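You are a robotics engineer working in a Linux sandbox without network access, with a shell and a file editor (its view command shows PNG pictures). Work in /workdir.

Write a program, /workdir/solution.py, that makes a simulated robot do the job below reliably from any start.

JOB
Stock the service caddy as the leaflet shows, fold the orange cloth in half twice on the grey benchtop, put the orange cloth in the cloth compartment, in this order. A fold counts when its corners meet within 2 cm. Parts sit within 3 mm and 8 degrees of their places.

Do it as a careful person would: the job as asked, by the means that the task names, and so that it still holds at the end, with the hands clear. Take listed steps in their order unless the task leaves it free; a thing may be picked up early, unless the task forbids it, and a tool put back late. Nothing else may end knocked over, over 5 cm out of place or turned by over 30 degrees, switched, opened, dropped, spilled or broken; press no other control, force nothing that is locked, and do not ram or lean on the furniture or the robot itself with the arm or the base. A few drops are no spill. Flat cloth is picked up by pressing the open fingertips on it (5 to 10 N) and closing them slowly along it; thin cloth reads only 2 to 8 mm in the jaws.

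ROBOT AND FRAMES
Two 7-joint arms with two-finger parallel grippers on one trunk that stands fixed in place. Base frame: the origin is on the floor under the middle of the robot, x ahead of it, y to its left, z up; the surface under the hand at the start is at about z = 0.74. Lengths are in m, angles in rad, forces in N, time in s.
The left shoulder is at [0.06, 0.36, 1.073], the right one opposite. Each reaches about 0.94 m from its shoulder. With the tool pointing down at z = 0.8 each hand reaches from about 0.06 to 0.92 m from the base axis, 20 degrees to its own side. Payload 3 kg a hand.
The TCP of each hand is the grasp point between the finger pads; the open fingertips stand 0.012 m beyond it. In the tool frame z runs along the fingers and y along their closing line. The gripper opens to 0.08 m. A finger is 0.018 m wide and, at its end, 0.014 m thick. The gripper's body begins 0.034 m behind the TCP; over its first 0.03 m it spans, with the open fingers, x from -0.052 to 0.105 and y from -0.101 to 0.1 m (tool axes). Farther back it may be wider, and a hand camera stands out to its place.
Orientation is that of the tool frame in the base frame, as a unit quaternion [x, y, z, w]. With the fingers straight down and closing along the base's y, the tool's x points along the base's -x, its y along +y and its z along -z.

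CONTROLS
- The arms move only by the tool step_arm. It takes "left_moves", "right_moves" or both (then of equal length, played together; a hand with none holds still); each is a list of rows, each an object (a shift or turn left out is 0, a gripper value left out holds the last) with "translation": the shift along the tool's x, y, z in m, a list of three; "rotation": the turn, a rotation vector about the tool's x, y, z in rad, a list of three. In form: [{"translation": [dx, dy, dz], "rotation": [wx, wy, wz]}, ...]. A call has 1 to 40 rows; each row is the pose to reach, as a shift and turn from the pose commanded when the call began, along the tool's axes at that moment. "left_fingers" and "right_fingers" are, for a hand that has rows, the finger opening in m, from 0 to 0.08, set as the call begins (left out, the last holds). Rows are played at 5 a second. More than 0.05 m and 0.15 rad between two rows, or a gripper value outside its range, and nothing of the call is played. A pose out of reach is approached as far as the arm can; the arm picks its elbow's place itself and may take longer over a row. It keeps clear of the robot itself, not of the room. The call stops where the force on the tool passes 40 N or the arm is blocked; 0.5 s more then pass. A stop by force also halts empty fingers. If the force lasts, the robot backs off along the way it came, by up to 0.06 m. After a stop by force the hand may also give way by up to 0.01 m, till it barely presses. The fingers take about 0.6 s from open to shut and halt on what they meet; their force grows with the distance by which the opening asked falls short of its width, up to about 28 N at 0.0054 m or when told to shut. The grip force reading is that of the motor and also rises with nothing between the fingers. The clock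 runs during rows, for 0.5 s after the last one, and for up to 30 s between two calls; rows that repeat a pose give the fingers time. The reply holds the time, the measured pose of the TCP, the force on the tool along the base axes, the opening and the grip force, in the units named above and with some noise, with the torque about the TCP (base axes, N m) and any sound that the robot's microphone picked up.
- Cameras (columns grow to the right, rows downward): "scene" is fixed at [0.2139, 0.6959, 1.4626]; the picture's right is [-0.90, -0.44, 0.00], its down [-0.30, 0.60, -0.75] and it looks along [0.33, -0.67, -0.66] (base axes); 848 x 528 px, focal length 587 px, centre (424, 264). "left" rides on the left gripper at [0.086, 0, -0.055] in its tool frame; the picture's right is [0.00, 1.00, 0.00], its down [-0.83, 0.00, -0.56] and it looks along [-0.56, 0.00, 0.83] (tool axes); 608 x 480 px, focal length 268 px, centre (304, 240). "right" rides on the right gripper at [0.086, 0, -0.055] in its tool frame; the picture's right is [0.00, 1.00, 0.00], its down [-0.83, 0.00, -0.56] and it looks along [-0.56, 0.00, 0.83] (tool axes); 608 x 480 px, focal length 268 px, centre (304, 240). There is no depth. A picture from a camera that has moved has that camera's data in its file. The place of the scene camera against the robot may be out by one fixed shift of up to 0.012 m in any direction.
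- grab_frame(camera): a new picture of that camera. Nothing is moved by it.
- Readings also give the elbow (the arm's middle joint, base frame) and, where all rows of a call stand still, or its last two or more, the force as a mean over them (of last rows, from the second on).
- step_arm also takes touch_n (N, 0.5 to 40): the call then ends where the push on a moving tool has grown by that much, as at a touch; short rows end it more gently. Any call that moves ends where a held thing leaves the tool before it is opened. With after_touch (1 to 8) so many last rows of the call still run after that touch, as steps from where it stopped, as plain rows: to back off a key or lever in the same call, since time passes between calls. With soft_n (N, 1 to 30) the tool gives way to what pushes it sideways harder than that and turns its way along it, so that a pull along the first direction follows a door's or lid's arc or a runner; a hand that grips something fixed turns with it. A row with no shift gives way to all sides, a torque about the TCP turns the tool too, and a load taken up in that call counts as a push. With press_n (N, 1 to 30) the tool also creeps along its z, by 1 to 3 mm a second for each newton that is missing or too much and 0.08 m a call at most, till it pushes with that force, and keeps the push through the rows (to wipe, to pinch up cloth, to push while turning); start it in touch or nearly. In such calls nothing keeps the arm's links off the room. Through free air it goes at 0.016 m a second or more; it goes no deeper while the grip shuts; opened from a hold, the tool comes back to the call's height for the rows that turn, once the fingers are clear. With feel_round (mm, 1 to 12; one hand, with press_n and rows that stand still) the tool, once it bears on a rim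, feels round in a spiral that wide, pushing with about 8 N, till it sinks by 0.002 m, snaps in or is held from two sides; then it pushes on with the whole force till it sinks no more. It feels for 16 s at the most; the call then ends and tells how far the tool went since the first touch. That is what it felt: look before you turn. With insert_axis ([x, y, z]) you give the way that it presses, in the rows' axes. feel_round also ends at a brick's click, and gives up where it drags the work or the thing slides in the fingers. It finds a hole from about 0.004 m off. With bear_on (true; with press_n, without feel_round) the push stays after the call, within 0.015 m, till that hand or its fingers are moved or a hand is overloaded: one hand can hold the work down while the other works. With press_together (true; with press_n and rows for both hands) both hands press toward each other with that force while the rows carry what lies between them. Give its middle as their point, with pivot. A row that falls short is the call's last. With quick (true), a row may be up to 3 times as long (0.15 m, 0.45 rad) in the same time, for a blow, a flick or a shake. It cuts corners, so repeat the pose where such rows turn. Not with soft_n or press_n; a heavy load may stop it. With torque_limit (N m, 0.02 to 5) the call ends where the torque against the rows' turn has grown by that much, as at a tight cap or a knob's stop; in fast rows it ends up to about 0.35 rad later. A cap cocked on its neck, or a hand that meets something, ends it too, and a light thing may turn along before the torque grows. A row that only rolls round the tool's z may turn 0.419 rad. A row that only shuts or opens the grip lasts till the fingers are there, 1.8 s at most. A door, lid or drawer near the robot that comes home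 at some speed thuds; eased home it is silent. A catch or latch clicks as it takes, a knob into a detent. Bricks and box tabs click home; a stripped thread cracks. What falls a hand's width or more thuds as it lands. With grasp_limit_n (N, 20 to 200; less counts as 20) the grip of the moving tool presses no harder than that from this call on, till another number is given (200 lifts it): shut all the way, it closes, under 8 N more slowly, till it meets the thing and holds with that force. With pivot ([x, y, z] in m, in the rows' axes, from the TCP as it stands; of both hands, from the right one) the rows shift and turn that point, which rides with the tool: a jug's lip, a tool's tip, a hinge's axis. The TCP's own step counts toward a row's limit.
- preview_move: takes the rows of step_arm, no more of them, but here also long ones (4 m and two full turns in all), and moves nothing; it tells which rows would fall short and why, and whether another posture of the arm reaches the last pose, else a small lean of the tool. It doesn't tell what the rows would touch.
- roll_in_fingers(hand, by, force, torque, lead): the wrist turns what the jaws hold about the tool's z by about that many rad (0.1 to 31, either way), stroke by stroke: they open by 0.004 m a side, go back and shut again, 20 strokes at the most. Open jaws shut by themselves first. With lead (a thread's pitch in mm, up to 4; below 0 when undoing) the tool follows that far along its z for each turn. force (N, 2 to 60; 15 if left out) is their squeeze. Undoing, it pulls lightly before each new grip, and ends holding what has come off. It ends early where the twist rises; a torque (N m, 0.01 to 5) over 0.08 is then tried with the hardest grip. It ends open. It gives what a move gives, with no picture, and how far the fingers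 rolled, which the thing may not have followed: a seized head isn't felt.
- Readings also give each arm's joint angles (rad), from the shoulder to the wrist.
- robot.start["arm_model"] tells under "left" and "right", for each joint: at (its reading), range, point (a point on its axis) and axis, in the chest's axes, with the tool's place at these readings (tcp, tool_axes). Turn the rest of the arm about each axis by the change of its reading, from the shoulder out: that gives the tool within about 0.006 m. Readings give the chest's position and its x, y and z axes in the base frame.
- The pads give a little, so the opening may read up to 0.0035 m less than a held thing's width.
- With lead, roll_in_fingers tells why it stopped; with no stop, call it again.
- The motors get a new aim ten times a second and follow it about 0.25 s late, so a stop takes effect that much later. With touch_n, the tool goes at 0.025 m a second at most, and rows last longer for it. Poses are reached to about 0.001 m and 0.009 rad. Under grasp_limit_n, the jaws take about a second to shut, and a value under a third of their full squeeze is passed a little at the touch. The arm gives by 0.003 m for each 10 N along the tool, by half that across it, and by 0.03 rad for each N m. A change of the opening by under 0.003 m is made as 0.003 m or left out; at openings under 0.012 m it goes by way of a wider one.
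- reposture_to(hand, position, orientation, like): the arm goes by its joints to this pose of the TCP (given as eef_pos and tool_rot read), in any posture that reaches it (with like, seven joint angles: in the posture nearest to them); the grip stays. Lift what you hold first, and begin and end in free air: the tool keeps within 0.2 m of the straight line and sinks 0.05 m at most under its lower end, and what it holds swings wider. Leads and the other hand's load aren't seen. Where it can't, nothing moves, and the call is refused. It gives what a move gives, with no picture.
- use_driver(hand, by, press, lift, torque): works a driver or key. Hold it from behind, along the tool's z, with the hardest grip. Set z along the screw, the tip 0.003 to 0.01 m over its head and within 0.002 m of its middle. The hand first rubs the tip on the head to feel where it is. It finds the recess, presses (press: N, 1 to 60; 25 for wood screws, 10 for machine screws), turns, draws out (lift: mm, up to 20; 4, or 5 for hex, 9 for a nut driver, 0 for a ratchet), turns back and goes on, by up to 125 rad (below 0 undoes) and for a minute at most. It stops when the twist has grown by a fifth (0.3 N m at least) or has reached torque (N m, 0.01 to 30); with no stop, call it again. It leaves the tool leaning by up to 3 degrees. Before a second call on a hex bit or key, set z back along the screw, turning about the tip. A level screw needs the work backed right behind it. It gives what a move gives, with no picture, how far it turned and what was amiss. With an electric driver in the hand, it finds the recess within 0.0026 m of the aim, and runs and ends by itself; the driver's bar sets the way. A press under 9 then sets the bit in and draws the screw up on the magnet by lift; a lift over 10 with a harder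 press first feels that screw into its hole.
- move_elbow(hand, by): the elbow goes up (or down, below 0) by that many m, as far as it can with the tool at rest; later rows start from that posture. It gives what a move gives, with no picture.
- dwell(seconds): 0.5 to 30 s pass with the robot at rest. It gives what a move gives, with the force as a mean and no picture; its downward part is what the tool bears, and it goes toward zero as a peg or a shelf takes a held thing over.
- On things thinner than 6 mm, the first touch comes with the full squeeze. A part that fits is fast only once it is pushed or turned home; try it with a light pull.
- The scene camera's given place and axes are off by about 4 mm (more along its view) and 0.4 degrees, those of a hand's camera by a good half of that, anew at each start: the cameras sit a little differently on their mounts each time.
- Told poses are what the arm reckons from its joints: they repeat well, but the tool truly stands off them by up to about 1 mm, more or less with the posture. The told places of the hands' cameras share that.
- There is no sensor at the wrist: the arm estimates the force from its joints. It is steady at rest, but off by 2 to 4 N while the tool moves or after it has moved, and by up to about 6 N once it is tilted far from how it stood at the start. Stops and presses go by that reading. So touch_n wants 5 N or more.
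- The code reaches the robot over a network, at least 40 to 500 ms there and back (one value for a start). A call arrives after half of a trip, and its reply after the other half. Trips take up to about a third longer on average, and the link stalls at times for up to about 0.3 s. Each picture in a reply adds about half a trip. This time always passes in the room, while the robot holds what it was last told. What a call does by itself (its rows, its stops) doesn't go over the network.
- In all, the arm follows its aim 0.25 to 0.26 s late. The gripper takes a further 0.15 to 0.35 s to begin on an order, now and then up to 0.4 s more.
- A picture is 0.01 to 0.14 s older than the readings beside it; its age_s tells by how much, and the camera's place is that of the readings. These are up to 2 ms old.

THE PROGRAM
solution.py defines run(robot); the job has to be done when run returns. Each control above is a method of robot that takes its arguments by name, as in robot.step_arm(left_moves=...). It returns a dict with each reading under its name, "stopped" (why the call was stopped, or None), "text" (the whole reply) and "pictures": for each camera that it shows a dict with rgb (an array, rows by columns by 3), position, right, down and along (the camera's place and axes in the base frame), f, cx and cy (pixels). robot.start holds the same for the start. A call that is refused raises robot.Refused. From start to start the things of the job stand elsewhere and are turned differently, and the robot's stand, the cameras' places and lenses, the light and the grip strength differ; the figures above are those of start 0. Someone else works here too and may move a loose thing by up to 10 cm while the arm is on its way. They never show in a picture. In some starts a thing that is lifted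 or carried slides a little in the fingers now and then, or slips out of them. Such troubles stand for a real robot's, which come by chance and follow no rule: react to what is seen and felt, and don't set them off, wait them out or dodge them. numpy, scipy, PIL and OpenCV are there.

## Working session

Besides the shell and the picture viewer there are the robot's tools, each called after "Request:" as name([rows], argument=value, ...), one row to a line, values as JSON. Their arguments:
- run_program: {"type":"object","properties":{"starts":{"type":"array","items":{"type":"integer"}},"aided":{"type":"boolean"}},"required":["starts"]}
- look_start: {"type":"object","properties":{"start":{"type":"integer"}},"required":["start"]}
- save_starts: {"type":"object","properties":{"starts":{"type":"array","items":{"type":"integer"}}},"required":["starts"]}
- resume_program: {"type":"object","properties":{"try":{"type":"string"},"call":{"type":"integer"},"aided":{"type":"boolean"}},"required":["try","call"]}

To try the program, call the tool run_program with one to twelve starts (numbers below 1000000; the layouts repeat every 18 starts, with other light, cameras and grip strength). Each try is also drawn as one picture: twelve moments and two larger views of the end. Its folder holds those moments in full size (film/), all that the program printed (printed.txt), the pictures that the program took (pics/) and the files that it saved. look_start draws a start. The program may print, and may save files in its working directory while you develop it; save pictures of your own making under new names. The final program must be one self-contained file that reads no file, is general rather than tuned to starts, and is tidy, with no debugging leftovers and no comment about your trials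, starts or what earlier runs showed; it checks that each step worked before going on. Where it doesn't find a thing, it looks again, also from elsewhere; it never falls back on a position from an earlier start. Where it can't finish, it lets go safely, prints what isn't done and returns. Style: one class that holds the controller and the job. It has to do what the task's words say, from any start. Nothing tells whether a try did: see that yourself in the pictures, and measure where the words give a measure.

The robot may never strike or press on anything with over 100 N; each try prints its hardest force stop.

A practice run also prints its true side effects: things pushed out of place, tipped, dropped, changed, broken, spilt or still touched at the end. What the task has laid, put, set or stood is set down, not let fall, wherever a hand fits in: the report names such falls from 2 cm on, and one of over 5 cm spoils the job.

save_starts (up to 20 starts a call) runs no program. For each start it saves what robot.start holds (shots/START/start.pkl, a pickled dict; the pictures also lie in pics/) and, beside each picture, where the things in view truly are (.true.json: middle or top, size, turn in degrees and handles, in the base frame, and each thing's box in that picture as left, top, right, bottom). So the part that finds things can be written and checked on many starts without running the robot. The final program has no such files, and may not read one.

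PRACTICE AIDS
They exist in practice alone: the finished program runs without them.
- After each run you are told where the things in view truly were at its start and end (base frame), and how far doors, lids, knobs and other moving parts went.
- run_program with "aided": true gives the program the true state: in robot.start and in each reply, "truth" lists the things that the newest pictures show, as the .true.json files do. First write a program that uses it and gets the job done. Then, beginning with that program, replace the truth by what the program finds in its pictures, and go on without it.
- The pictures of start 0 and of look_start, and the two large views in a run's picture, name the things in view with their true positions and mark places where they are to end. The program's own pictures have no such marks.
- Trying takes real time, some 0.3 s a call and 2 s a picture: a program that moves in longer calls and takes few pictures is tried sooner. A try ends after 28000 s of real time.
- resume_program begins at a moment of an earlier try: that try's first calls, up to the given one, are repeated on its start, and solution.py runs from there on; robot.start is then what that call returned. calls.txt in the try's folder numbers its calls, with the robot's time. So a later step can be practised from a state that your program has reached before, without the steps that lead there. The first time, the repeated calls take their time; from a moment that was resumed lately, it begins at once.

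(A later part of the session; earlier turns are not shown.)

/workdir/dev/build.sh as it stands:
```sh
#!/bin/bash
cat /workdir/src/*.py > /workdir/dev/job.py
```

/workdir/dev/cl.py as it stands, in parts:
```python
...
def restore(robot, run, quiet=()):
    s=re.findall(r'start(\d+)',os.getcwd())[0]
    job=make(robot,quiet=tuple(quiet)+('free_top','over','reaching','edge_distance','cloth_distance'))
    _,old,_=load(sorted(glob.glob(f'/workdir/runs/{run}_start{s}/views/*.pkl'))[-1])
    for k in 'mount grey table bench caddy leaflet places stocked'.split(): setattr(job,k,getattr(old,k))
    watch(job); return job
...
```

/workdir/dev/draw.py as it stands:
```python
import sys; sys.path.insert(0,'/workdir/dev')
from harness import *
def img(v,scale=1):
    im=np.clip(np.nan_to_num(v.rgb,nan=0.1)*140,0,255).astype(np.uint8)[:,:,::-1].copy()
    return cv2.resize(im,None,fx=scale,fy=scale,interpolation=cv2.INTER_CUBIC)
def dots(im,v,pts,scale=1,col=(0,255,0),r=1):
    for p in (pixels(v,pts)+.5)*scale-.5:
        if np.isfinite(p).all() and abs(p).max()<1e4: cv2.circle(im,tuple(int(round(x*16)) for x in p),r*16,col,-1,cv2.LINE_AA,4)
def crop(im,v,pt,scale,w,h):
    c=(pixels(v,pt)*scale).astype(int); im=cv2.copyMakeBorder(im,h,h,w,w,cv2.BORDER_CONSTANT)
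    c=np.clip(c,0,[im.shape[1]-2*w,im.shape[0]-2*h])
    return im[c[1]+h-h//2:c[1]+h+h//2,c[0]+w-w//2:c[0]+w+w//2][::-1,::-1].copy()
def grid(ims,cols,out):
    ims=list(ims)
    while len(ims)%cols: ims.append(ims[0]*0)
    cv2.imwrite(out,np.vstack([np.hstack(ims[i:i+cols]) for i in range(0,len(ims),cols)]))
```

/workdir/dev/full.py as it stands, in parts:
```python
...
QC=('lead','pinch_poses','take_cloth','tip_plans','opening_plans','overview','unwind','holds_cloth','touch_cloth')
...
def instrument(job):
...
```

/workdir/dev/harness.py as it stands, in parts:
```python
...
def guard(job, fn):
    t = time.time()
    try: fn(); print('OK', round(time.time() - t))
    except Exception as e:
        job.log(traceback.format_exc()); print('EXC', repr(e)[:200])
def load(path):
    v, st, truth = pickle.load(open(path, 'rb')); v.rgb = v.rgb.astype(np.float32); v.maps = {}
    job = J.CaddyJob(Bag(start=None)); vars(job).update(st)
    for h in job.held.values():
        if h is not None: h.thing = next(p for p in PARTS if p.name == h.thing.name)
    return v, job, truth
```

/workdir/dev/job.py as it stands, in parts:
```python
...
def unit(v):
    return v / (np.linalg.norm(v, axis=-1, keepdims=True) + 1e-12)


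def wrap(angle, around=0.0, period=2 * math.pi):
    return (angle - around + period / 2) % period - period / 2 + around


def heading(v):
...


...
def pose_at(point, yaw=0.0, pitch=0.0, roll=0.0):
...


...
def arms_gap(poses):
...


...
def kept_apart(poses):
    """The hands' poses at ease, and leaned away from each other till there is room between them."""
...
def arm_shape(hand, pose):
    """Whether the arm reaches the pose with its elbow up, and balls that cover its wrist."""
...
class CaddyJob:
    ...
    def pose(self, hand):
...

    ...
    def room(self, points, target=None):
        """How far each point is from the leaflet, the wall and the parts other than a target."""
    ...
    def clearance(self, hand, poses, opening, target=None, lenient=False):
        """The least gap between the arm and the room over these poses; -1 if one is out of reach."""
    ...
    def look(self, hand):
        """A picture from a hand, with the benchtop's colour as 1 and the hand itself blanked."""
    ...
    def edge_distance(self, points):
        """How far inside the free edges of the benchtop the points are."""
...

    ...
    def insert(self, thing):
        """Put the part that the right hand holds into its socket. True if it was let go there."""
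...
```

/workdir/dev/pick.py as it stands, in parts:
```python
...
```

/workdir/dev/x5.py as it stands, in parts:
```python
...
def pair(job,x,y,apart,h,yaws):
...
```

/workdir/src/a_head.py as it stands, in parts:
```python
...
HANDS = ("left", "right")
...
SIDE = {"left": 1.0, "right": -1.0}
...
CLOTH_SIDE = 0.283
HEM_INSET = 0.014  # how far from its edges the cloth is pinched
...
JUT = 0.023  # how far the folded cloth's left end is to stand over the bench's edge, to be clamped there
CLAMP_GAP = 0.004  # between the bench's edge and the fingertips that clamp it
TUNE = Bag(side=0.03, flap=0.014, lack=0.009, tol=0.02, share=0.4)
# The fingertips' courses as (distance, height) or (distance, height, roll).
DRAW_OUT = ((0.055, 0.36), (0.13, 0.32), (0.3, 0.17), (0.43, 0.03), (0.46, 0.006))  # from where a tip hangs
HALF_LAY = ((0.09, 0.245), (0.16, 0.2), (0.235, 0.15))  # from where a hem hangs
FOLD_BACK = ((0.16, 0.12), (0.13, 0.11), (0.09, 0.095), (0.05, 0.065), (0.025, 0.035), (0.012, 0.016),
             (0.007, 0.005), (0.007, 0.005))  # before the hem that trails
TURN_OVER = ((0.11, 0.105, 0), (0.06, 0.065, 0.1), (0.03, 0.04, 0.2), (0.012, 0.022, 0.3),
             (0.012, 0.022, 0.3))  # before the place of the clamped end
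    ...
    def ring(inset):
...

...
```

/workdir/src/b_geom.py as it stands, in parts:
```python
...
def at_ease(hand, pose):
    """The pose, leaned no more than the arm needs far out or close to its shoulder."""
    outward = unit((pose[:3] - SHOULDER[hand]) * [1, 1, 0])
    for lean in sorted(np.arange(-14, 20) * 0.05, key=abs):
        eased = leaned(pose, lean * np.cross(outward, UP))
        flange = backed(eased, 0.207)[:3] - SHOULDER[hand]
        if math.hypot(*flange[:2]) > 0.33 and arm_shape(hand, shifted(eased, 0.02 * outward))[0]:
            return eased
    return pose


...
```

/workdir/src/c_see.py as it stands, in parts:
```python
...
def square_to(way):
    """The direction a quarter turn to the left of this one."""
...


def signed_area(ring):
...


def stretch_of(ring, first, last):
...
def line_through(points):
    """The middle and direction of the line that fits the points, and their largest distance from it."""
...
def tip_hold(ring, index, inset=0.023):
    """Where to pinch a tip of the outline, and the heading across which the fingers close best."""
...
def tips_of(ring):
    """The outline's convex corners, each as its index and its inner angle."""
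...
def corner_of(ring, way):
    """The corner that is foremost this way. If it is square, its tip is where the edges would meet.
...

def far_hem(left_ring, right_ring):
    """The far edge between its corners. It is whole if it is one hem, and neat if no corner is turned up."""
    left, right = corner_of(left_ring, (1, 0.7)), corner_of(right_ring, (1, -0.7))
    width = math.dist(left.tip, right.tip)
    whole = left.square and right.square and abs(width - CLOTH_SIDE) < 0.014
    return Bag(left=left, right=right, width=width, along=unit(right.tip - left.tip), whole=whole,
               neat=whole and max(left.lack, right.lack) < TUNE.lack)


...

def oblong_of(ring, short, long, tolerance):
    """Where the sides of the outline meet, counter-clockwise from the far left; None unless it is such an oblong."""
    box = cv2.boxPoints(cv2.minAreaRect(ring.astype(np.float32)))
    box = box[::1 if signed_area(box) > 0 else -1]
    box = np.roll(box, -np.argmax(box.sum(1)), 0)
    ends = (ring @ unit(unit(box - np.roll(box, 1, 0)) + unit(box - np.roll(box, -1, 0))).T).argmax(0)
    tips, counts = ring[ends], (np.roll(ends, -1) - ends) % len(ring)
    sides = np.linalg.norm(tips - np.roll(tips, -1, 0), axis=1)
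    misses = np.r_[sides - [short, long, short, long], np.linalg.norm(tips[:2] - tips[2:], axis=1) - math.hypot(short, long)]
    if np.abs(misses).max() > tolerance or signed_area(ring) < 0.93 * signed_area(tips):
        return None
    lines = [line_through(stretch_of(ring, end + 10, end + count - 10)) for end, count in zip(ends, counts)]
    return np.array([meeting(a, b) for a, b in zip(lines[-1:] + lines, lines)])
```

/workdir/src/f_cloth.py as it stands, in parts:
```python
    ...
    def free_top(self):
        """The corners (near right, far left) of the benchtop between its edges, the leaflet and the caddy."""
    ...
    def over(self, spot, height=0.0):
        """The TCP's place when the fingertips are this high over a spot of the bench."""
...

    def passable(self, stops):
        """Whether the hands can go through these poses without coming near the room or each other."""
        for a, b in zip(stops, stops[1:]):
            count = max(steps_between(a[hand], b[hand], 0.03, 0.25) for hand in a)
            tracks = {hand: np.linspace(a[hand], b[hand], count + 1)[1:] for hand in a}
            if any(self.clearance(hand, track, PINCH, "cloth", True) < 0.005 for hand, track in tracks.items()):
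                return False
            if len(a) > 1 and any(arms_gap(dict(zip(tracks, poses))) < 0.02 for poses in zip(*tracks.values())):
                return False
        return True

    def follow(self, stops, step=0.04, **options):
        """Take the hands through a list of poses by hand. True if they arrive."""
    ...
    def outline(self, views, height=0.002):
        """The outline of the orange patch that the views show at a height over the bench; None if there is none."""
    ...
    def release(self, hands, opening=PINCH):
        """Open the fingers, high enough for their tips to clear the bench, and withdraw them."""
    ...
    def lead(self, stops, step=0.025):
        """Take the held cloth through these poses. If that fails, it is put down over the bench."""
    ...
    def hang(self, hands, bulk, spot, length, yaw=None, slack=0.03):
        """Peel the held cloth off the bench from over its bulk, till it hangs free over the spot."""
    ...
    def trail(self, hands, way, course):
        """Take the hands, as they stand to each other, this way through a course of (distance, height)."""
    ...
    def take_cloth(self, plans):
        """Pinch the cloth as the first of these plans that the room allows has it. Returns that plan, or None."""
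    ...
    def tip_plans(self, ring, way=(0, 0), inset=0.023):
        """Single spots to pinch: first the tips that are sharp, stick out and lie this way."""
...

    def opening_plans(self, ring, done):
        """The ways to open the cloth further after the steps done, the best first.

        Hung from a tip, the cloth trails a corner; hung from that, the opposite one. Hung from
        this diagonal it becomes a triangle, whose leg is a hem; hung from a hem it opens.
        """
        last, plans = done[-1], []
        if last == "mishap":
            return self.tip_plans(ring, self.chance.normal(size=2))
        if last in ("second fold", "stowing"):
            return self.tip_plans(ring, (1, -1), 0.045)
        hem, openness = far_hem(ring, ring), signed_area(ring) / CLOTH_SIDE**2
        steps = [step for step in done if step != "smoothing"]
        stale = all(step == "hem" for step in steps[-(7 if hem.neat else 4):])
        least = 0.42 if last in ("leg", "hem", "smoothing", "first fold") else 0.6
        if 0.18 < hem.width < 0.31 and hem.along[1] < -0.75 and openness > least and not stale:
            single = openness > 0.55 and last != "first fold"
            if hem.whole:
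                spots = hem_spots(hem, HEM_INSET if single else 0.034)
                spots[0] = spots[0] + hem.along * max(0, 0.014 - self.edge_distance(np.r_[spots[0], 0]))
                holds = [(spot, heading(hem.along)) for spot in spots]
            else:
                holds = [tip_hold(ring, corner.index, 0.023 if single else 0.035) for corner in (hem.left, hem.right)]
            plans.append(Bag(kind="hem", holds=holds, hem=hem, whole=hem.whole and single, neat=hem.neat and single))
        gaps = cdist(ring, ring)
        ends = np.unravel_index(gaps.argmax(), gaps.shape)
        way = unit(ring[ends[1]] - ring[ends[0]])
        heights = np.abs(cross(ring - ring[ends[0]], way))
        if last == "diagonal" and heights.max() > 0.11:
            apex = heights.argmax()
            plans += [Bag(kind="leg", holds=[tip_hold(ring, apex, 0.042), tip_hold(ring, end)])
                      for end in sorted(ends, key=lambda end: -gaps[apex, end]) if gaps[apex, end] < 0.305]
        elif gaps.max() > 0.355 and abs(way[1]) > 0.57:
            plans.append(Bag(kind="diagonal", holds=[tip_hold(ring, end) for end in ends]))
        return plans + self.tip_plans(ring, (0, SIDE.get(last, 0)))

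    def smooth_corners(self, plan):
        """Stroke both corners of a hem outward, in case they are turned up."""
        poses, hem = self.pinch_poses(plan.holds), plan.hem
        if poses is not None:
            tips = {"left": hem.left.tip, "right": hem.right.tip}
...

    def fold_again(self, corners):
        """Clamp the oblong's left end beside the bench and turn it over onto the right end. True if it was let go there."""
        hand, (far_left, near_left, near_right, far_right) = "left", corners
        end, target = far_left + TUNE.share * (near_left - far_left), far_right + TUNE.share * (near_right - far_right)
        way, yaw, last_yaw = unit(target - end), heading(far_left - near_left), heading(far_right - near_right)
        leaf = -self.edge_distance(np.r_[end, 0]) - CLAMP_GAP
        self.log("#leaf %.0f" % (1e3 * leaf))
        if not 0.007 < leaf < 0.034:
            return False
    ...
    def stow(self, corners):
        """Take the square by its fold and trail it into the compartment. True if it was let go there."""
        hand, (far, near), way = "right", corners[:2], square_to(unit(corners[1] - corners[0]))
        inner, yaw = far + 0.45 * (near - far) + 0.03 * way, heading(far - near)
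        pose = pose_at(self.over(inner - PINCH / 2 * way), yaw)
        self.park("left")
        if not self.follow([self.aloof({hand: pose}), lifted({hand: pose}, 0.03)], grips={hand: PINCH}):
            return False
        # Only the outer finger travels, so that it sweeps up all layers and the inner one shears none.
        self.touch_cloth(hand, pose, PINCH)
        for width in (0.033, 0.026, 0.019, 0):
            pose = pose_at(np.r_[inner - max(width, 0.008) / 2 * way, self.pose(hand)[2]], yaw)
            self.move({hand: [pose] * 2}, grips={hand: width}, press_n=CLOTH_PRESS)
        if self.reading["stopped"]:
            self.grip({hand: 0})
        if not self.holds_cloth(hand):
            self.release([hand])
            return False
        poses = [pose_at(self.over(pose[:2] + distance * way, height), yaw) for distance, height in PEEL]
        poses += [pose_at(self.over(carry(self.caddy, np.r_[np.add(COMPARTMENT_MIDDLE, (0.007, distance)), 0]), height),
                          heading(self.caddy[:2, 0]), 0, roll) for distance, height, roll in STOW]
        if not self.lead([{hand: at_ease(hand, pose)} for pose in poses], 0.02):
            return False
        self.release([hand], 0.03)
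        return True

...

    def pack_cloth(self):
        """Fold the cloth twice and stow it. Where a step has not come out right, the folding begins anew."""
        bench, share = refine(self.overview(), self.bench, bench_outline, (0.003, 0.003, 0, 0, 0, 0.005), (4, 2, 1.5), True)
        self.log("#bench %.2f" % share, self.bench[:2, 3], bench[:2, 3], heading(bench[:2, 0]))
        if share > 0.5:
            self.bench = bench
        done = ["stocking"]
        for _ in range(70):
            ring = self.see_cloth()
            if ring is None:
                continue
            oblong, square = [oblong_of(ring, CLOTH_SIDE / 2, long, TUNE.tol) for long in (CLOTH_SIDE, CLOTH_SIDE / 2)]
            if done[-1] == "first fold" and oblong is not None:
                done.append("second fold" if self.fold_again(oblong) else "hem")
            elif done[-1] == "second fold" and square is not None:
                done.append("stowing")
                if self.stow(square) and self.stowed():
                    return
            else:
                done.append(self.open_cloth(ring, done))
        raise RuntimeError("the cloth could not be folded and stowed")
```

View /tmp/a.png

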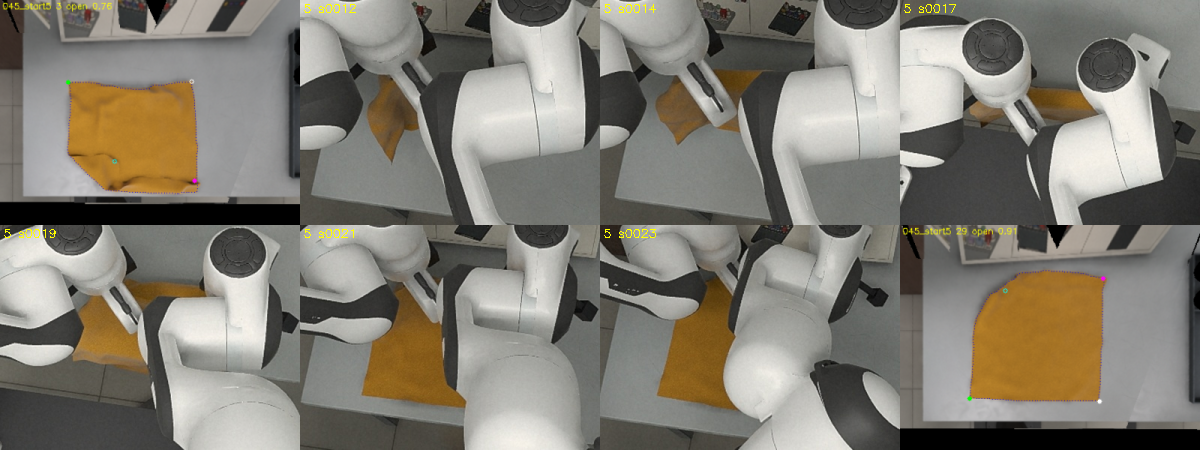

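```bash
cd /workdir; cp src/f_cloth.py dev/old_f_cloth_044.txt; cp src/c_see.py dev/old_c_see_044.txt; python - <<'EOF'
import re
p='src/f_cloth.py'; s=open(p).read()
a=s.index("    def opening_plans(self"); b=s.index("    def fold_again(self")
new='''    def opening_plans(self, ring, done):
        """The ways to open the cloth further after the steps done, the best first.

        Hung from a tip, the cloth trails a corner. Hung taut between two hands and combed, it
        trails a corner or a whole hem, and that is where it is taken next.
        """
        last, plans = done[-1], []
        if last in ("stocking", "mishap") or all(step == "combing" for step in done[-4:]):
            return self.tip_plans(ring, self.chance.normal(size=2))
        if last in ("second fold", "stowing"):
            return self.tip_plans(ring, (-1, -1), 0.045)
        hem = near_hem(ring, ring)
        if hem.whole and last not in HANDS:
            spots = hem_spots(hem, 0.034 if last == "first fold" else HEM_INSET)
            spots[0] = spots[0] + hem.along * max(0, 0.014 - self.edge_distance(np.r_[spots[0], 0]))
            plans.append(Bag(kind="edge" if last == "first fold" else "hem", hem=hem,
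                             holds=[(spot, heading(hem.along)) for spot in spots]))
        trailing = (0, SIDE[last]) if last in HANDS else (-1, 0)
        return plans + [Bag(kind="edge", holds=holds) for holds in edge_holds(ring, trailing)[:12]] + self.tip_plans(ring)

    def draw_out(self, hand, bulk):
        """Hang the cloth from one tip on this hand's side and lay it across the bench: its lowest corner trails."""
        low, high = self.free_top()
        spot = np.array([max(0.42, low[0] + 0.15), high[1] - 0.04 if hand == "left" else low[1] + 0.05])
        return self.hang([hand], bulk, spot, 0.395, -SIDE[hand] * 0.6) and self.trail([hand], (0, -SIDE[hand]), DRAW_OUT)

    def abreast(self, span, course):
        """Poses for the hands, spanned as they are, through a course of (distance from the near edge, height, pitch)."""
        edge = self.free_top()[0][0]
        return [kept_apart({hand: pose_at(self.over((edge + distance, span.middle + SIDE[hand] * span.width / 2), height),
                                          span.yaws[hand], *pitch) for hand in HANDS}) for distance, height, *pitch in course]

    def comb(self, bulk, middle, slack):
        """Hang the cloth taut between the hands, lower it before the bench and draw it up over the edge.

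        Returns how the hands span it, or None if it was put down.
        """
        if not self.hang(HANDS, bulk, np.array([self.free_top()[0][0] + HANGING[0], middle]), HANGING[1]):
            return None
        span = Bag(middle=middle, width=0.38, yaws={hand: self.pose(hand)[3] for hand in HANDS})
        self.follow(self.abreast(span, [HANGING]), 0.005, touch_n=7)
        span.width = self.pose("left")[1] - self.pose("right")[1] - slack
        self.log("#s%.0f" % (1e3 * span.width))
        return span if self.lead(self.abreast(span, (HANGING,) + COMB)) else None

    def lay_out(self, bulk):
        """Comb the held cloth and lay it down, as far toward the leaflet as there is room."""
        low, high = self.free_top()
        span = self.comb(bulk, np.clip(0, low[1] + 0.28, high[1] - 0.24), 0.01)
        if span is None:
            return False
        for end in np.arange(0.3, 0.15, -0.01):
            stops = self.abreast(span, ((0.2, 0.12), (min(0.22, end), 0.12), (min(0.27, end), 0.06), (end, 0.008)))
            if self.passable(stops, 0.02):
                break
        return self.lead(stops)

    def open_cloth(self, ring, done):
        """Work the cloth open by one step, and fold it if it lies square. Returns the name of that step."""
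        plan, bulk = self.take_cloth(self.opening_plans(ring, done)), ring.mean(0)
        if plan is None:
            return "mishap"
        if plan.kind == "hem":
            return self.fold_once(bulk, plan.hem.neat)
        step, laid = (plan.hands[0], self.draw_out(plan.hands[0], bulk)) if plan.kind == "tip" else ("combing", self.lay_out(bulk))
        if laid:
            self.release(plan.hands)
        return step if laid else "mishap"

    # ------------------------------------------------------------ folding and stowing the cloth

    def fold_once(self, bulk, neat):
        """Comb the cloth by the bench's left edge, and carry the held hem back onto the one that trails.

        Unless both hems are neat, the held one is put down short of the other. Returns the name of the step.
        """
        low, high = self.free_top()
        middle = high[1] + JUT - CLOTH_SIDE / 2
        for _ in range(4):
            span = self.comb(bulk, middle, TUNE.slack)
            if span is None or not self.lead(self.abreast(span, HALF_LAY), 0.02):
                return "mishap"
            rings = [self.outline([self.look(hand)]) for hand in HANDS]
            hem = None if any(ring is None for ring in rings) else near_hem(*rings)
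            self.log("trailing", hem)
            if not (neat and hem is not None and hem.neat):
                break
            jut = -self.edge_distance(np.r_[hem.left.tip + 0.056 * square_to(hem.along), 0])
            self.log("#j%.0f" % (1e3 * jut))
            if abs(jut - JUT) < 0.009:
                return self.fold_back(hem, span)
            bulk, middle = np.array([low[0] + 0.17, middle]), middle + np.clip(JUT - jut, -0.03, 0.03)
        if not self.lead(self.abreast(span, LAY_SHORT), 0.02):
            return "mishap"
        self.release(HANDS)
        return "hem"

    def fold_back(self, hem, span):
        turn = wrap(heading(hem.along) + math.pi / 2)
        middle = (hem.left.tip + hem.right.tip) / 2
        self.log("#m%.0f,%.0f t%.0f" % (1e3 * (middle[0] - self.free_top()[0][0]), 1e3 * (middle[1] - span.middle), np.degrees(turn)))
        stops = [kept_apart({hand: pose_at(self.over(middle + (distance + TUNE.flap) * square_to(hem.along)
                                                     - SIDE[hand] * span.width / 2 * hem.along, height), span.yaws[hand] + turn)
                             for hand in HANDS}) for distance, height in FOLD_BACK]
        if not self.lead(stops, 0.02):
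            return "mishap"
        self.release(HANDS)
        return "first fold"

'''
s=s[:a]+new+s[b:]
s=s.replace('def passable(self, stops):','def passable(self, stops, margin=0.005):').replace('"cloth", True) < 0.005 for','"cloth", True) < margin for')
s=s.replace("far + 0.45 * (near - far)","far + 0.55 * (near - far)").replace("(0.007, distance)","(-0.007, distance)")
open(p,'w').write(s)

p='src/c_see.py'; s=open(p).read()
a=s.index("def far_hem("); b=s.index("def oblong_of(")
new='''def edge_holds(ring, way):
    """Pairs of holds, at a tip that is foremost this way and along an edge from it; the likeliest to share a hem first."""
    found, ahead = [], ring @ way - (ring @ way).max()
    for (index, angle), sense in itertools.product(tips_of(ring), (1, -1)):
        indices = (index + sense * np.arange(len(ring) // 2)) % len(ring)
        gaps = np.linalg.norm(ring[indices] - ring[index], axis=1)
        for count in {np.argmax(gaps > min(length, gaps.max() - 0.001)) for length in np.arange(0.14, 0.28, 0.02)}:
            if gaps[count] > 0.13:
                _, along, bend = line_through(ring[indices[10:count]])
                merit = (4 * gaps[count] - 20 * min(bend, 0.03) + 0.6 * abs(along[1]) - 0.4 * abs(angle - math.pi / 2)
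                         + 10 * ahead[index] + 2 * ahead[indices[count]])
                found.append((merit, [tip_hold(ring, index), tip_hold(ring, indices[count], 0.016)]))
    return [holds for _, holds in sorted(found, key=lambda pair: -pair[0])]


def near_hem(left_ring, right_ring):
    """The near edge between its corners. It is whole if it is one hem, and neat if no corner is turned up."""
    left, right = corner_of(left_ring, (-1, 0.7)), corner_of(right_ring, (-1, -0.7))
    width = math.dist(left.tip, right.tip)
    whole = left.square and right.square and abs(width - CLOTH_SIDE) < 0.014
    return Bag(left=left, right=right, width=width, along=unit(right.tip - left.tip), whole=whole,
               neat=whole and max(left.lack, right.lack) < TUNE.lack)


def hem_spots(hem, inset):
    """The spots for the left and the right hand, so far inside a hem."""
    inward = inset * square_to(hem.along)
    return [hem.left.tip + inward + TUNE.side * hem.along, hem.right.tip + inward - TUNE.side * hem.along]


'''
s=s[:a]+new+s[b:]
open(p,'w').write(s)

p='src/a_head.py'; s=open(p).read()
a=s.index("HALF_LAY ="); b=s.index("TURN_OVER =")
s=s[:a]+'''HANGING = (0.15, 0.32)  # this and the next three from the bench's near edge, a third number being a pitch
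COMB = ((-0.03, 0.32), (-0.03, 0.13), (0.1, 0.12))
HALF_LAY = ((0.24, 0.14), (0.23, 0.12), (0.2, 0.11, -0.1), (0.16, 0.09, -0.25), (0.16, 0.09, -0.25))
LAY_SHORT = ((0.21, 0.08), (0.21, 0.04), (0.195, 0.008))
FOLD_BACK = ((0.05, 0.065), (0.025, 0.035), (0.012, 0.016), (0.007, 0.005), (0.007, 0.005))  # before the hem that trails
'''+s[b:]
s=s.replace("TUNE = Bag(side=0.03, flap=0.014, lack=0.009, tol=0.02, share=0.4)","TUNE = Bag(side=0.014, flap=0.0, lack=0.009, tol=0.02, share=0.6, slack=0.005)")
open(p,'w').write(s)
EOF
sh dev/build.sh; cd dev; python - <<'EOF'
from full import *
import glob
for r in sorted(glob.glob('/workdir/runs/044_start*')):
    _,job,_=load(sorted(glob.glob(r+'/views/*.pkl'))[-1]); low,high=job.free_top()
    span=Bag(middle=high[1]+JUT-CLOTH_SIDE/2,width=.25,yaws={'left':0,'right':0})
    st=job.abreast(span,(HANGING,)+COMB+HALF_LAY+LAY_SHORT)
    print(r[-7:],low,high,'reach',[int(all(arm_shape(h,s[h])[0] for h in HANDS)) for s in st],'gap %.3f'%min(arms_gap(s) for s in st),'clr %.3f'%min(job.clearance(h,[s[h]],.04,'cloth',True) for s in st for h in HANDS),st[2]['left'][3:],st[2]['right'][3:])
EOF
```

```text
_start0 [ 0.3507 -0.2538] [0.7078 0.3382] reach [1, 1, 1, 1, 1, 1, 1, 1, 1, 1, 1, 1] gap 0.036 clr -0.006 [ 0.0038 -0.3494  0.0215] [ 0. -0.  0.]
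_start1 [ 0.4008 -0.2523] [0.7839 0.3447] reach [1, 1, 1, 1, 1, 1, 1, 1, 1, 1, 1, 1] gap 0.038 clr -0.002 [ 0.0001 -0.1     0.0028] [ 0. -0.  0.]
start10 [ 0.2565 -0.351 ] [0.6423 0.2466] reach [1, 1, 0, 1, 1, 1, 1, 1, 1, 1, 1, 1] gap 0.036 clr 0.054 [ 0.   -0.   -0.05] [ 0.   -0.    0.05]
start11 [ 0.2495 -0.3523] [0.6398 0.2436] reach [1, 1, 0, 1, 1, 1, 1, 1, 1, 1, 1, 1] gap 0.035 clr 0.054 [ 0. -0.  0.] [ 0. -0.  0.]
start13 [ 0.4014 -0.2531] [0.7884 0.3415] reach [1, 1, 1, 1, 1, 1, 1, 1, 1, 1, 1, 1] gap 0.038 clr 0.054 [ 0.0002 -0.0999  0.0039] [ 0. -0.  0.]
start17 [ 0.3992 -0.2521] [0.7877 0.3439] reach [1, 1, 1, 1, 1, 1, 1, 1, 1, 1, 1, 1] gap 0.038 clr 0.054 [ 0.0002 -0.1     0.0031] [ 0. -0.  0.]
_start2 [ 0.2525 -0.3034] [0.5566 0.294 ] reach [1, 1, 0, 1, 1, 1, 1, 1, 1, 1, 1, 1] gap 0.037 clr 0.054 [ 0. -0.  0.] [ 0. -0.  0.]
_start3 [ 0.3021 -0.3031] [0.6873 0.2925] reach [1, 1, 1, 1, 1, 1, 1, 1, 1, 1, 1, 1] gap 0.032 clr 0.054 [ 0.0553 -0.5736  0.1869] [ 0. -0.  0.]
_start4 [ 0.2526 -0.3026] [0.6372 0.2931] reach [1, 1, 0, 1, 1, 1, 1, 1, 1, 1, 1, 1] gap 0.037 clr 0.054 [ 0. -0.  0.] [ 0. -0.  0.]
_start6 [ 0.3509 -0.3019] [0.7351 0.2935] reach [1, 1, 1, 1, 1, 1, 1, 1, 1, 1, 1, 1] gap 0.031 clr 0.054 [ 0.0141 -0.3407  0.0817] [ 0. -0.  0.]
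_start7 [ 0.3018 -0.2525] [0.6478 0.3446] reach [1, 1, 1, 1, 1, 1, 1, 1, 1, 1, 1, 1] gap 0.036 clr 0.054 [ 0.0107 -0.6493  0.0318] [ 0. -0.  0.]
_start8 [ 0.3024 -0.3032] [0.6225 0.2948] reach [1, 1, 1, 1, 1, 1, 1, 1, 1, 1, 1, 1] gap 0.032 clr 0.054 [ 0.0535 -0.5755  0.1802] [ 0. -0.  0.]
```

```bash
cd /workdir; sed -i 's/^COMB = .*/COMB = ((-0.025, 0.32), (-0.025, 0.23), (0.01, 0.185), (0.05, 0.14), (0.1, 0.12))/' src/a_head.py; sh dev/build.sh; cd dev; python - <<'EOF'
from full import *
import glob
for r in ['/workdir/runs/044_start%d'%i for i in (10,2,7)]:
  for dy,w in ((0,.25),(.03,.25),(None,.14),(None,.25),(None,.36)):
    _,job,_=load(sorted(glob.glob(r+'/views/*.pkl'))[-1]); low,high=job.free_top()
    span=Bag(middle=high[1]+JUT-CLOTH_SIDE/2+dy if dy is not None else np.clip(0, low[1] + 0.28, high[1] - 0.24),width=w,yaws={'left':0,'right':0} if dy is not None else {'left':-.8,'right':.8})
    st=job.abreast(span,(HANGING,)+COMB+HALF_LAY[:1])
    print(r[-7:],dy,w,'reach',[int(all(arm_shape(h,s[h])[0] for h in HANDS)) for s in st],'gap %.3f'%min(arms_gap(s) for s in st),'clr %.3f'%min(job.clearance(h,[s[h]],.04,'cloth',True) for s in st for h in HANDS),np.array([s['left'][4] for s in st]).round(2))
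EOF
```

```text
start10 0 0.25 reach [1, 1, 0, 1, 1, 1, 1] gap 0.034 clr 0.161 [-0.   -0.   -0.   -0.48 -0.32 -0.09 -0.  ]
start10 0.03 0.25 reach [1, 1, 0, 1, 1, 1, 1] gap 0.034 clr 0.160 [-0.   -0.   -0.   -0.56 -0.38 -0.15 -0.  ]
start10 None 0.14 reach [1, 1, 1, 1, 1, 1, 1] gap -0.005 clr 0.117 [ 0.35 -0.09 -0.09  0.05  0.23  0.42  0.35]
start10 None 0.25 reach [1, 1, 1, 1, 1, 1, 1] gap 0.031 clr 0.150 [-0.  -0.2 -0.2 -0.1 -0.  -0.  -0. ]
start10 None 0.36 reach [1, 1, 1, 1, 1, 1, 1] gap 0.088 clr 0.131 [-0.   -0.45 -0.45 -0.3  -0.15 -0.   -0.  ]
_start2 0 0.25 reach [1, 1, 0, 1, 1, 1, 1] gap 0.031 clr 0.110 [-0.   -0.   -0.   -0.62 -0.44 -0.2  -0.  ]
_start2 0.03 0.25 reach [1, 1, 0, 1, 1, 1, 1] gap 0.033 clr 0.110 [-0.   -0.   -0.   -0.69 -0.45 -0.2  -0.  ]
_start2 None 0.14 reach [1, 1, 1, 1, 1, 1, 1] gap -0.005 clr 0.065 [ 0.35 -0.08 -0.08  0.05  0.19  0.42  0.35]
_start2 None 0.25 reach [1, 1, 1, 1, 1, 1, 1] gap 0.032 clr 0.081 [-0.   -0.21 -0.21 -0.1  -0.   -0.   -0.  ]
_start2 None 0.36 reach [1, 1, 1, 1, 1, 1, 1] gap 0.086 clr 0.080 [-0.   -0.45 -0.45 -0.3  -0.15 -0.   -0.  ]
_start7 0 0.25 reach [1, 1, 1, 1, 1, 1, 1] gap 0.036 clr 0.143 [-0.  -0.6 -0.6 -0.4 -0.2 -0.  -0. ]
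_start7 0.03 0.25 reach [1, 1, 1, 1, 1, 1, 1] gap 0.038 clr 0.143 [-0.  -0.6 -0.6 -0.4 -0.2 -0.  -0. ]
_start7 None 0.14 reach [1, 1, 1, 1, 1, 1, 1] gap 0.015 clr 0.100 [ 0.35 -0.01 -0.01  0.17  0.35  0.38  0.35]
_start7 None 0.25 reach [1, 1, 1, 1, 1, 1, 1] gap 0.056 clr 0.116 [-0.   -0.15 -0.15 -0.05 -0.   -0.   -0.  ]
_start7 None 0.36 reach [1, 1, 1, 1, 1, 1, 1] gap 0.144 clr 0.096 [-0.   -0.34 -0.34 -0.19 -0.05 -0.   -0.  ]
```

```bash
cd /workdir; sed -i 's/np.arange(-14, 20) \* 0.05/np.arange(-19, 20) * 0.05/' src/b_geom.py; sh dev/build.sh; cd dev; python - <<'EOF'
from full import *
import glob
for r in ['/workdir/runs/044_start%d'%i for i in (10,2)]:
  for dy,w in ((0,.25),(.03,.25)):
    _,job,_=load(sorted(glob.glob(r+'/views/*.pkl'))[-1]); low,high=job.free_top()
    span=Bag(middle=high[1]+JUT-CLOTH_SIDE/2+dy if dy is not None else np.clip(0, low[1] + 0.28, high[1] - 0.24),width=w,yaws={'left':0,'right':0} if dy is not None else {'left':-.8,'right':.8})
    st=job.abreast(span,(HANGING,)+COMB+HALF_LAY[:1])
    print(r[-7:],dy,w,'reach',[int(all(arm_shape(h,s[h])[0] for h in HANDS)) for s in st],'gap %.3f'%min(arms_gap(s) for s in st),'clr %.3f'%min(job.clearance(h,[s[h]],.04,'cloth',True) for s in st for h in HANDS),np.array([s['left'][4] for s in st]).round(2))
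EOF
cat > /workdir/solution.py <<'EOF'
import sys
sys.path.insert(0, '/workdir/dev')
from full import *
def run(robot):
    job=restore(robot,'015',QC); instrument(job); job.spy.cap=job.spy.t+330; job.log('STOCKED'); guard(job,lambda:job.pack_cloth(["combing"]))
EOF
cd /workdir; sed -i 's/def pack_cloth(self):/def pack_cloth(self, done=None):/; s/        done = \["stocking"\]/        done = done or ["stocking"]/' src/f_cloth.py; sh dev/build.sh
```

```text
start10 0 0.25 reach [1, 1, 1, 1, 1, 1, 1] gap 0.032 clr 0.161 [-0.   -0.62 -0.62 -0.48 -0.32 -0.09 -0.  ]
start10 0.03 0.25 reach [1, 1, 1, 1, 1, 1, 1] gap 0.034 clr 0.160 [-0.   -0.71 -0.71 -0.56 -0.38 -0.15 -0.  ]
_start2 0 0.25 reach [1, 1, 1, 1, 1, 1, 1] gap 0.031 clr 0.110 [-0.   -0.79 -0.79 -0.62 -0.44 -0.2  -0.  ]
_start2 0.03 0.25 reach [1, 1, 1, 1, 1, 1, 1] gap 0.033 clr 0.110 [-0.   -0.88 -0.88 -0.69 -0.45 -0.2  -0.  ]
```

Request:
resume_program(try="015_start5", call=204, aided=true)

```text
start 5: the program ran to its end; ended at 745 s after 121 calls; force stops 2, the hardest at 40 N; side effects: wiper is still touched; picture: runs/046_start5/film.png
truly, at the start (base frame, m): white cleaner bottle middle [0.373, 0.054, 0.776], turned 152.0 degrees; black battery pack middle [0.698, 0.254, 0.769], turned 89.0 degrees; green screw tube middle [0.532, 0.179, 0.769], turned 71.0 degrees; brown oil bottle middle [0.423, 0.228, 0.77], turned -49.0 degrees; yellow grease pot middle [0.301, 0.086, 0.76], turned -54.0 degrees; purple fuse box middle [0.304, 0.007, 0.76], turned -100.0 degrees; blue servo tester middle [0.498, 0.258, 0.767], turned 123.0 degrees; red horn box middle [0.452, 0.111, 0.761], turned -155.0 degrees; orange cloth middle [0.389, -0.144, 0.761], its own corners [[0.489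, -0.13, 0.741], [0.423, -0.193, 0.741], [0.333, -0.155, 0.743], [0.438, -0.104, 0.76]], 21% lying open; grey benchtop top [0.543, -0.125, 0.74], turned -90.0 degrees; cloth compartment top [0.396, -0.403, 0.744], turned -90.0 degrees; service caddy leaflet middle [0.698, 0.0, 0.873], turned -88.0 degrees; service caddy middle [0.455, -0.403, 0.752], turned -90.0 degrees
truly, at the end (base frame, m): white cleaner bottle middle [0.583, -0.333, 0.78], turned -149.0 degrees; black battery pack middle [0.583, -0.379, 0.773], turned 90.0 degrees; green screw tube middle [0.583, -0.427, 0.773], turned 132.0 degrees; brown oil bottle middle [0.583, -0.474, 0.774], turned 6.0 degrees; purple fuse box middle [0.521, -0.379, 0.764], turned -90.0 degrees; blue servo tester middle [0.522, -0.427, 0.771], turned 90.0 degrees; red horn box middle [0.521, -0.474, 0.765], turned -90.0 degrees; orange cloth middle [0.432, 0.069, 0.752], its own corners [[0.402, 0.188, 0.759], [0.48, 0.025, 0.749], [0.408, -0.073, 0.742], [0.49, 0.001, 0.752]], 33% lying open; grey benchtop top [0.543, -0.125, 0.74], turned -90.0 degrees; service caddy leaflet middle [0.698, 0.0, 0.873], turned -88.0 degrees
EXC TimeoutError('cap')
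```

```bash
cd /workdir; python dev/cs.py '046_*'; python dev/pick.py 4 300 046_start5:0-999:0abcde
```

```text
5: t413 |6:.76 T w9 |24:.34 E w46 #s190 |40:.26 E w161! #s328 |57:.35 E #s134 |73:.26 E #s208 |92:.72 T |105:.43 E STOP nopinch |111:.43 T w216! tinstrument(job T744
```

View /tmp/a.png

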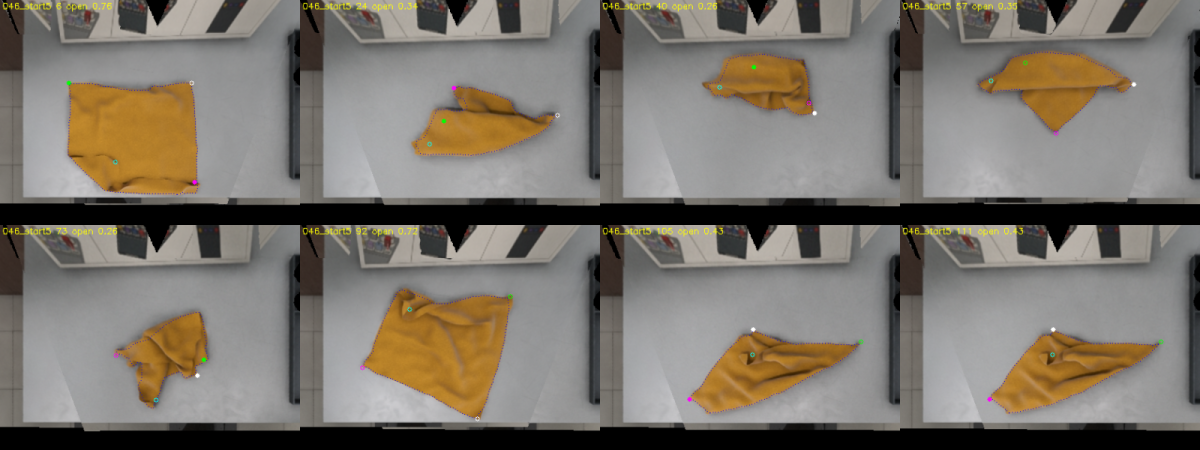

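```bash
cd /workdir; sed -n '/^ 105 /,/^ 111 /p' runs/046_start5/log.txt | cut -c1-330; grep -n -B3 -A2 'STOP' runs/046_start5/log.txt | grep -v 'changed by' | grep -E 'press_n' | cut -c1-220 | head
```

```text
 105  700.9 see_cloth -> arr(442, 2)  
 105  700.9 TRUE [[0.432, -0.239, 0.749], [0.404, 0.004, 0.763], [0.304, 0.145, 0.741], [0.46, 0.003, 0.741]] 0.43 0.777
 105  700.9 PLAN {kind=edge holds=(([0.3098, 0.119], -1.5323), ([0.432, 0.0147], -2.5990)) hands=(left, right)}
 106  705.2   . 10r l[0.3079, 0.145, 0.8238] w0.0405 F[0.4, 0.9, -0.5] r[0.432, -0.0118, 0.8253] w0.0405 F[2.8, -0.8, -0.6] {'left_fingers': 0.04, 'right_fingers': 0.04} STOP the arm was blocked (arm near the robot's bo 
 107  707.4   . 4r l[0.3076, 0.1451, 0.8239] w0.0405 F[-0.1, 1.1, -0.7] r[0.4322, -0.01, 0.8258] w0.0405 F[2.0, -0.4, -0.4] {'left_fingers': 0.04, 'right_fingers': 0.04}  
 108  710.1   . 5r l[0.3078, 0.2246, 0.9125] w0.0405 F[0.5, -2.0, 0.6] r[0.4317, -0.0908, 0.9132] w0.0405 F[2.2, 0.4, -1.2]   
 108  710.1 release (left, right) -> None OC [[0.432, -0.239, 0.749], [0.404, 0.004, 0.763], [0.304, 0.145, 0.741], [0.46, 0.003, 0.741]] 
 108  710.1 pinch {left:[0.3098, 0.119, 0.7524, -0.7469, 0.2, 0.0], right:[0.432, 0.0147, 0.7524, 0.1499, -0.35, 0.0]} -> False OC [[0.432, -0.239, 0.749], [0.404, 0.004, 0.763], [0.304, 0.145, 0.741], [0.46, 0.003, 0.741]] 
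 108  710.1 open_cloth arr(442, 2) (combing, left, combing, combing, combing, combing, left) -> mishap  
 109  713.0   . 7r l[0.4498, 0.1576, 1.0238] w0.0405 F[0.7, -0.4, 0.8] r[0.4491, -0.1637, 1.0226] w0.0405 F[0.3, -1.4, -1.7] {'left_fingers': 0.04, 'right_fingers': 0.04}  
 111  713.0 see_cloth -> arr(443, 2)  
69-  44  526.3   . 2r r[0.4552, -0.1098, 0.7547] w0.0025 F[2.0, 1.3, 6.1] {'press_n': 6.5, 'right_fingers': 0.0}  
71-  46  529.4   . 3r l[0.4959, 0.0879, 0.7523] w0.0403 F[-0.2, 1.4, 8.9] {'press_n': 6.5, 'left_fingers': 0.04}  
72:  47  530.6   . 2r l[0.4962, 0.0884, 0.7533] w0.0161 F[0.8, -0.6, 0.3] {'press_n': 6.5, 'left_fingers': 0.0} STOP passed its limit at 40 N (the readings are f 
211- 115  725.3   . 3r r[0.4198, -0.2128, 0.7524] w0.0403 F[-0.3, 0.1, 6.6] {'press_n': 6.5, 'right_fingers': 0.04}  
212: 116  726.4   . 2r r[0.4202, -0.2126, 0.7526] w0.0216 F[0.2, 0.6, 2.1] {'press_n': 6.5, 'right_fingers': 0.0} STOP passed its limit at 40 N (the readings are f 
```

```bash
cd /workdir; python - <<'EOF'
p='src/c_see.py'; s=open(p).read()
a=s.index("def edge_holds("); b=s.index("def near_hem(")
new='''def tip_pairs(ring, way):
    """Pairs of tips, one of them foremost this way; first those that are likeliest to be the ends of one hem."""
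    found, behind = [], (ring @ way).max() - ring @ way
    for (i, first), (j, second) in itertools.permutations(tips_of(ring), 2):
        chord, between = ring[j] - ring[i], stretch_of(ring, i, i + (j - i) % len(ring))
        length = np.linalg.norm(chord)
        if length > 0.14 and len(between) <= len(ring) / 2 + 1:
            faults = (0.7 * (max(0, first - 1.7) + max(0, second - 1.7)), 5 * abs(min(length, 0.33) - 0.27),
                      10 * min(line_through(between)[2], 0.03), 0.4 * abs(chord[0]) / length,
                      12 * min(behind[[i, j]]), max(behind[[i, j]]))
            found.append((sum(faults), (i, j)))
    return [pair for _, pair in sorted(found)]


'''
s=s[:a]+new+s[b:]
open(p,'w').write(s)
p='src/f_cloth.py'; s=open(p).read()
s=s.replace('''        if last in ("stocking", "mishap") or all(step == "combing" for step in done[-4:]):
            return''','''        openness = signed_area(ring) / CLOTH_SIDE**2
        if last in ("stocking", "mishap") and openness < 0.6:
            return''')
s=s.replace('''        trailing = (0, SIDE[last]) if last in HANDS else (-1, 0)
        return plans + [Bag(kind="edge", holds=holds) for holds in edge_holds(ring, trailing)[:12]] + self.tip_plans(ring)
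''','''        if done[-(2 if openness < 0.5 else 5):].count("combing") < (2 if openness < 0.5 else 5):
            plans += [Bag(kind="edge", holds=[tip_hold(ring, index) for index in pair])
                      for pair in tip_pairs(ring, (0, SIDE[last]) if last in HANDS else (-1, 0))[:8]]
        return plans + self.tip_plans(ring)
''')
open(p,'w').write(s)
EOF
sh dev/build.sh; cat > dev/pairs.py <<'EOF'
import sys; sys.path.insert(0,'/workdir/dev')
from full import *
ims=[]
for a in sys.argv[1:]:
    r,n,w=a.split(':'); d=glob.glob('/workdir/runs/'+r)[0]; ring,T=pickle.load(open(f'{d}/cloth/{int(n):04d}.pkl','rb'))
    ps=tip_pairs(ring,{'l':(0,1),'r':(0,-1),'n':(-1,0)}[w]); oc=np.array(T['own_corners'])[:,:2]
    print(a,[[(int(np.linalg.norm(oc-ring[i],axis=1).argmin()),int(1e3*np.linalg.norm(oc-ring[i],axis=1).min())) for i in p]+[int(1e3*math.dist(*ring[list(p)]))] for p in ps[:3]])
EOF
python dev/pairs.py 046_start5:6:n 046_start5:24:l 046_start5:24:r 046_start5:40:n 046_start5:57:n 046_start5:92:n 046_start5:105:l 046_start5:105:r; grep -E "open_cloth" runs/046_start5/log.txt | cut -c1-150 | head -3
```

```text
046_start5:6:n [[(2, 23), (3, 2), 243], [(1, 66), (2, 23), 204], [(0, 4), (2, 23), 371]]
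046_start5:24:l [[(1, 31), (3, 5), 317], [(2, 8), (1, 31), 142], [(3, 111), (1, 31), 230]]
046_start5:24:r [[(3, 5), (2, 8), 232], [(3, 5), (0, 28), 263], [(1, 31), (3, 5), 317]]
046_start5:40:n [[(1, 26), (3, 5), 240], [(1, 27), (3, 5), 196], [(3, 5), (0, 56), 219]]
046_start5:57:n [[(2, 3), (3, 8), 201], [(1, 29), (2, 3), 202], [(0, 31), (2, 3), 191]]
046_start5:92:n [[(2, 3), (3, 4), 277], [(3, 4), (0, 7), 276], [(1, 47), (3, 4), 329]]
046_start5:105:l [[(2, 5), (0, 6), 394], [(3, 4), (2, 5), 204], [(3, 32), (2, 5), 174]]
046_start5:105:r [[(0, 6), (3, 4), 235], [(0, 6), (3, 32), 264], [(2, 5), (0, 6), 394]]
  20  459.7 open_cloth arr(503, 2) (combing) -> left  
  37  508.9 open_cloth arr(414, 2) (combing, left) -> combing  
  54  555.2 open_cloth arr(318, 2) (combing, left, combing) -> combing  
```

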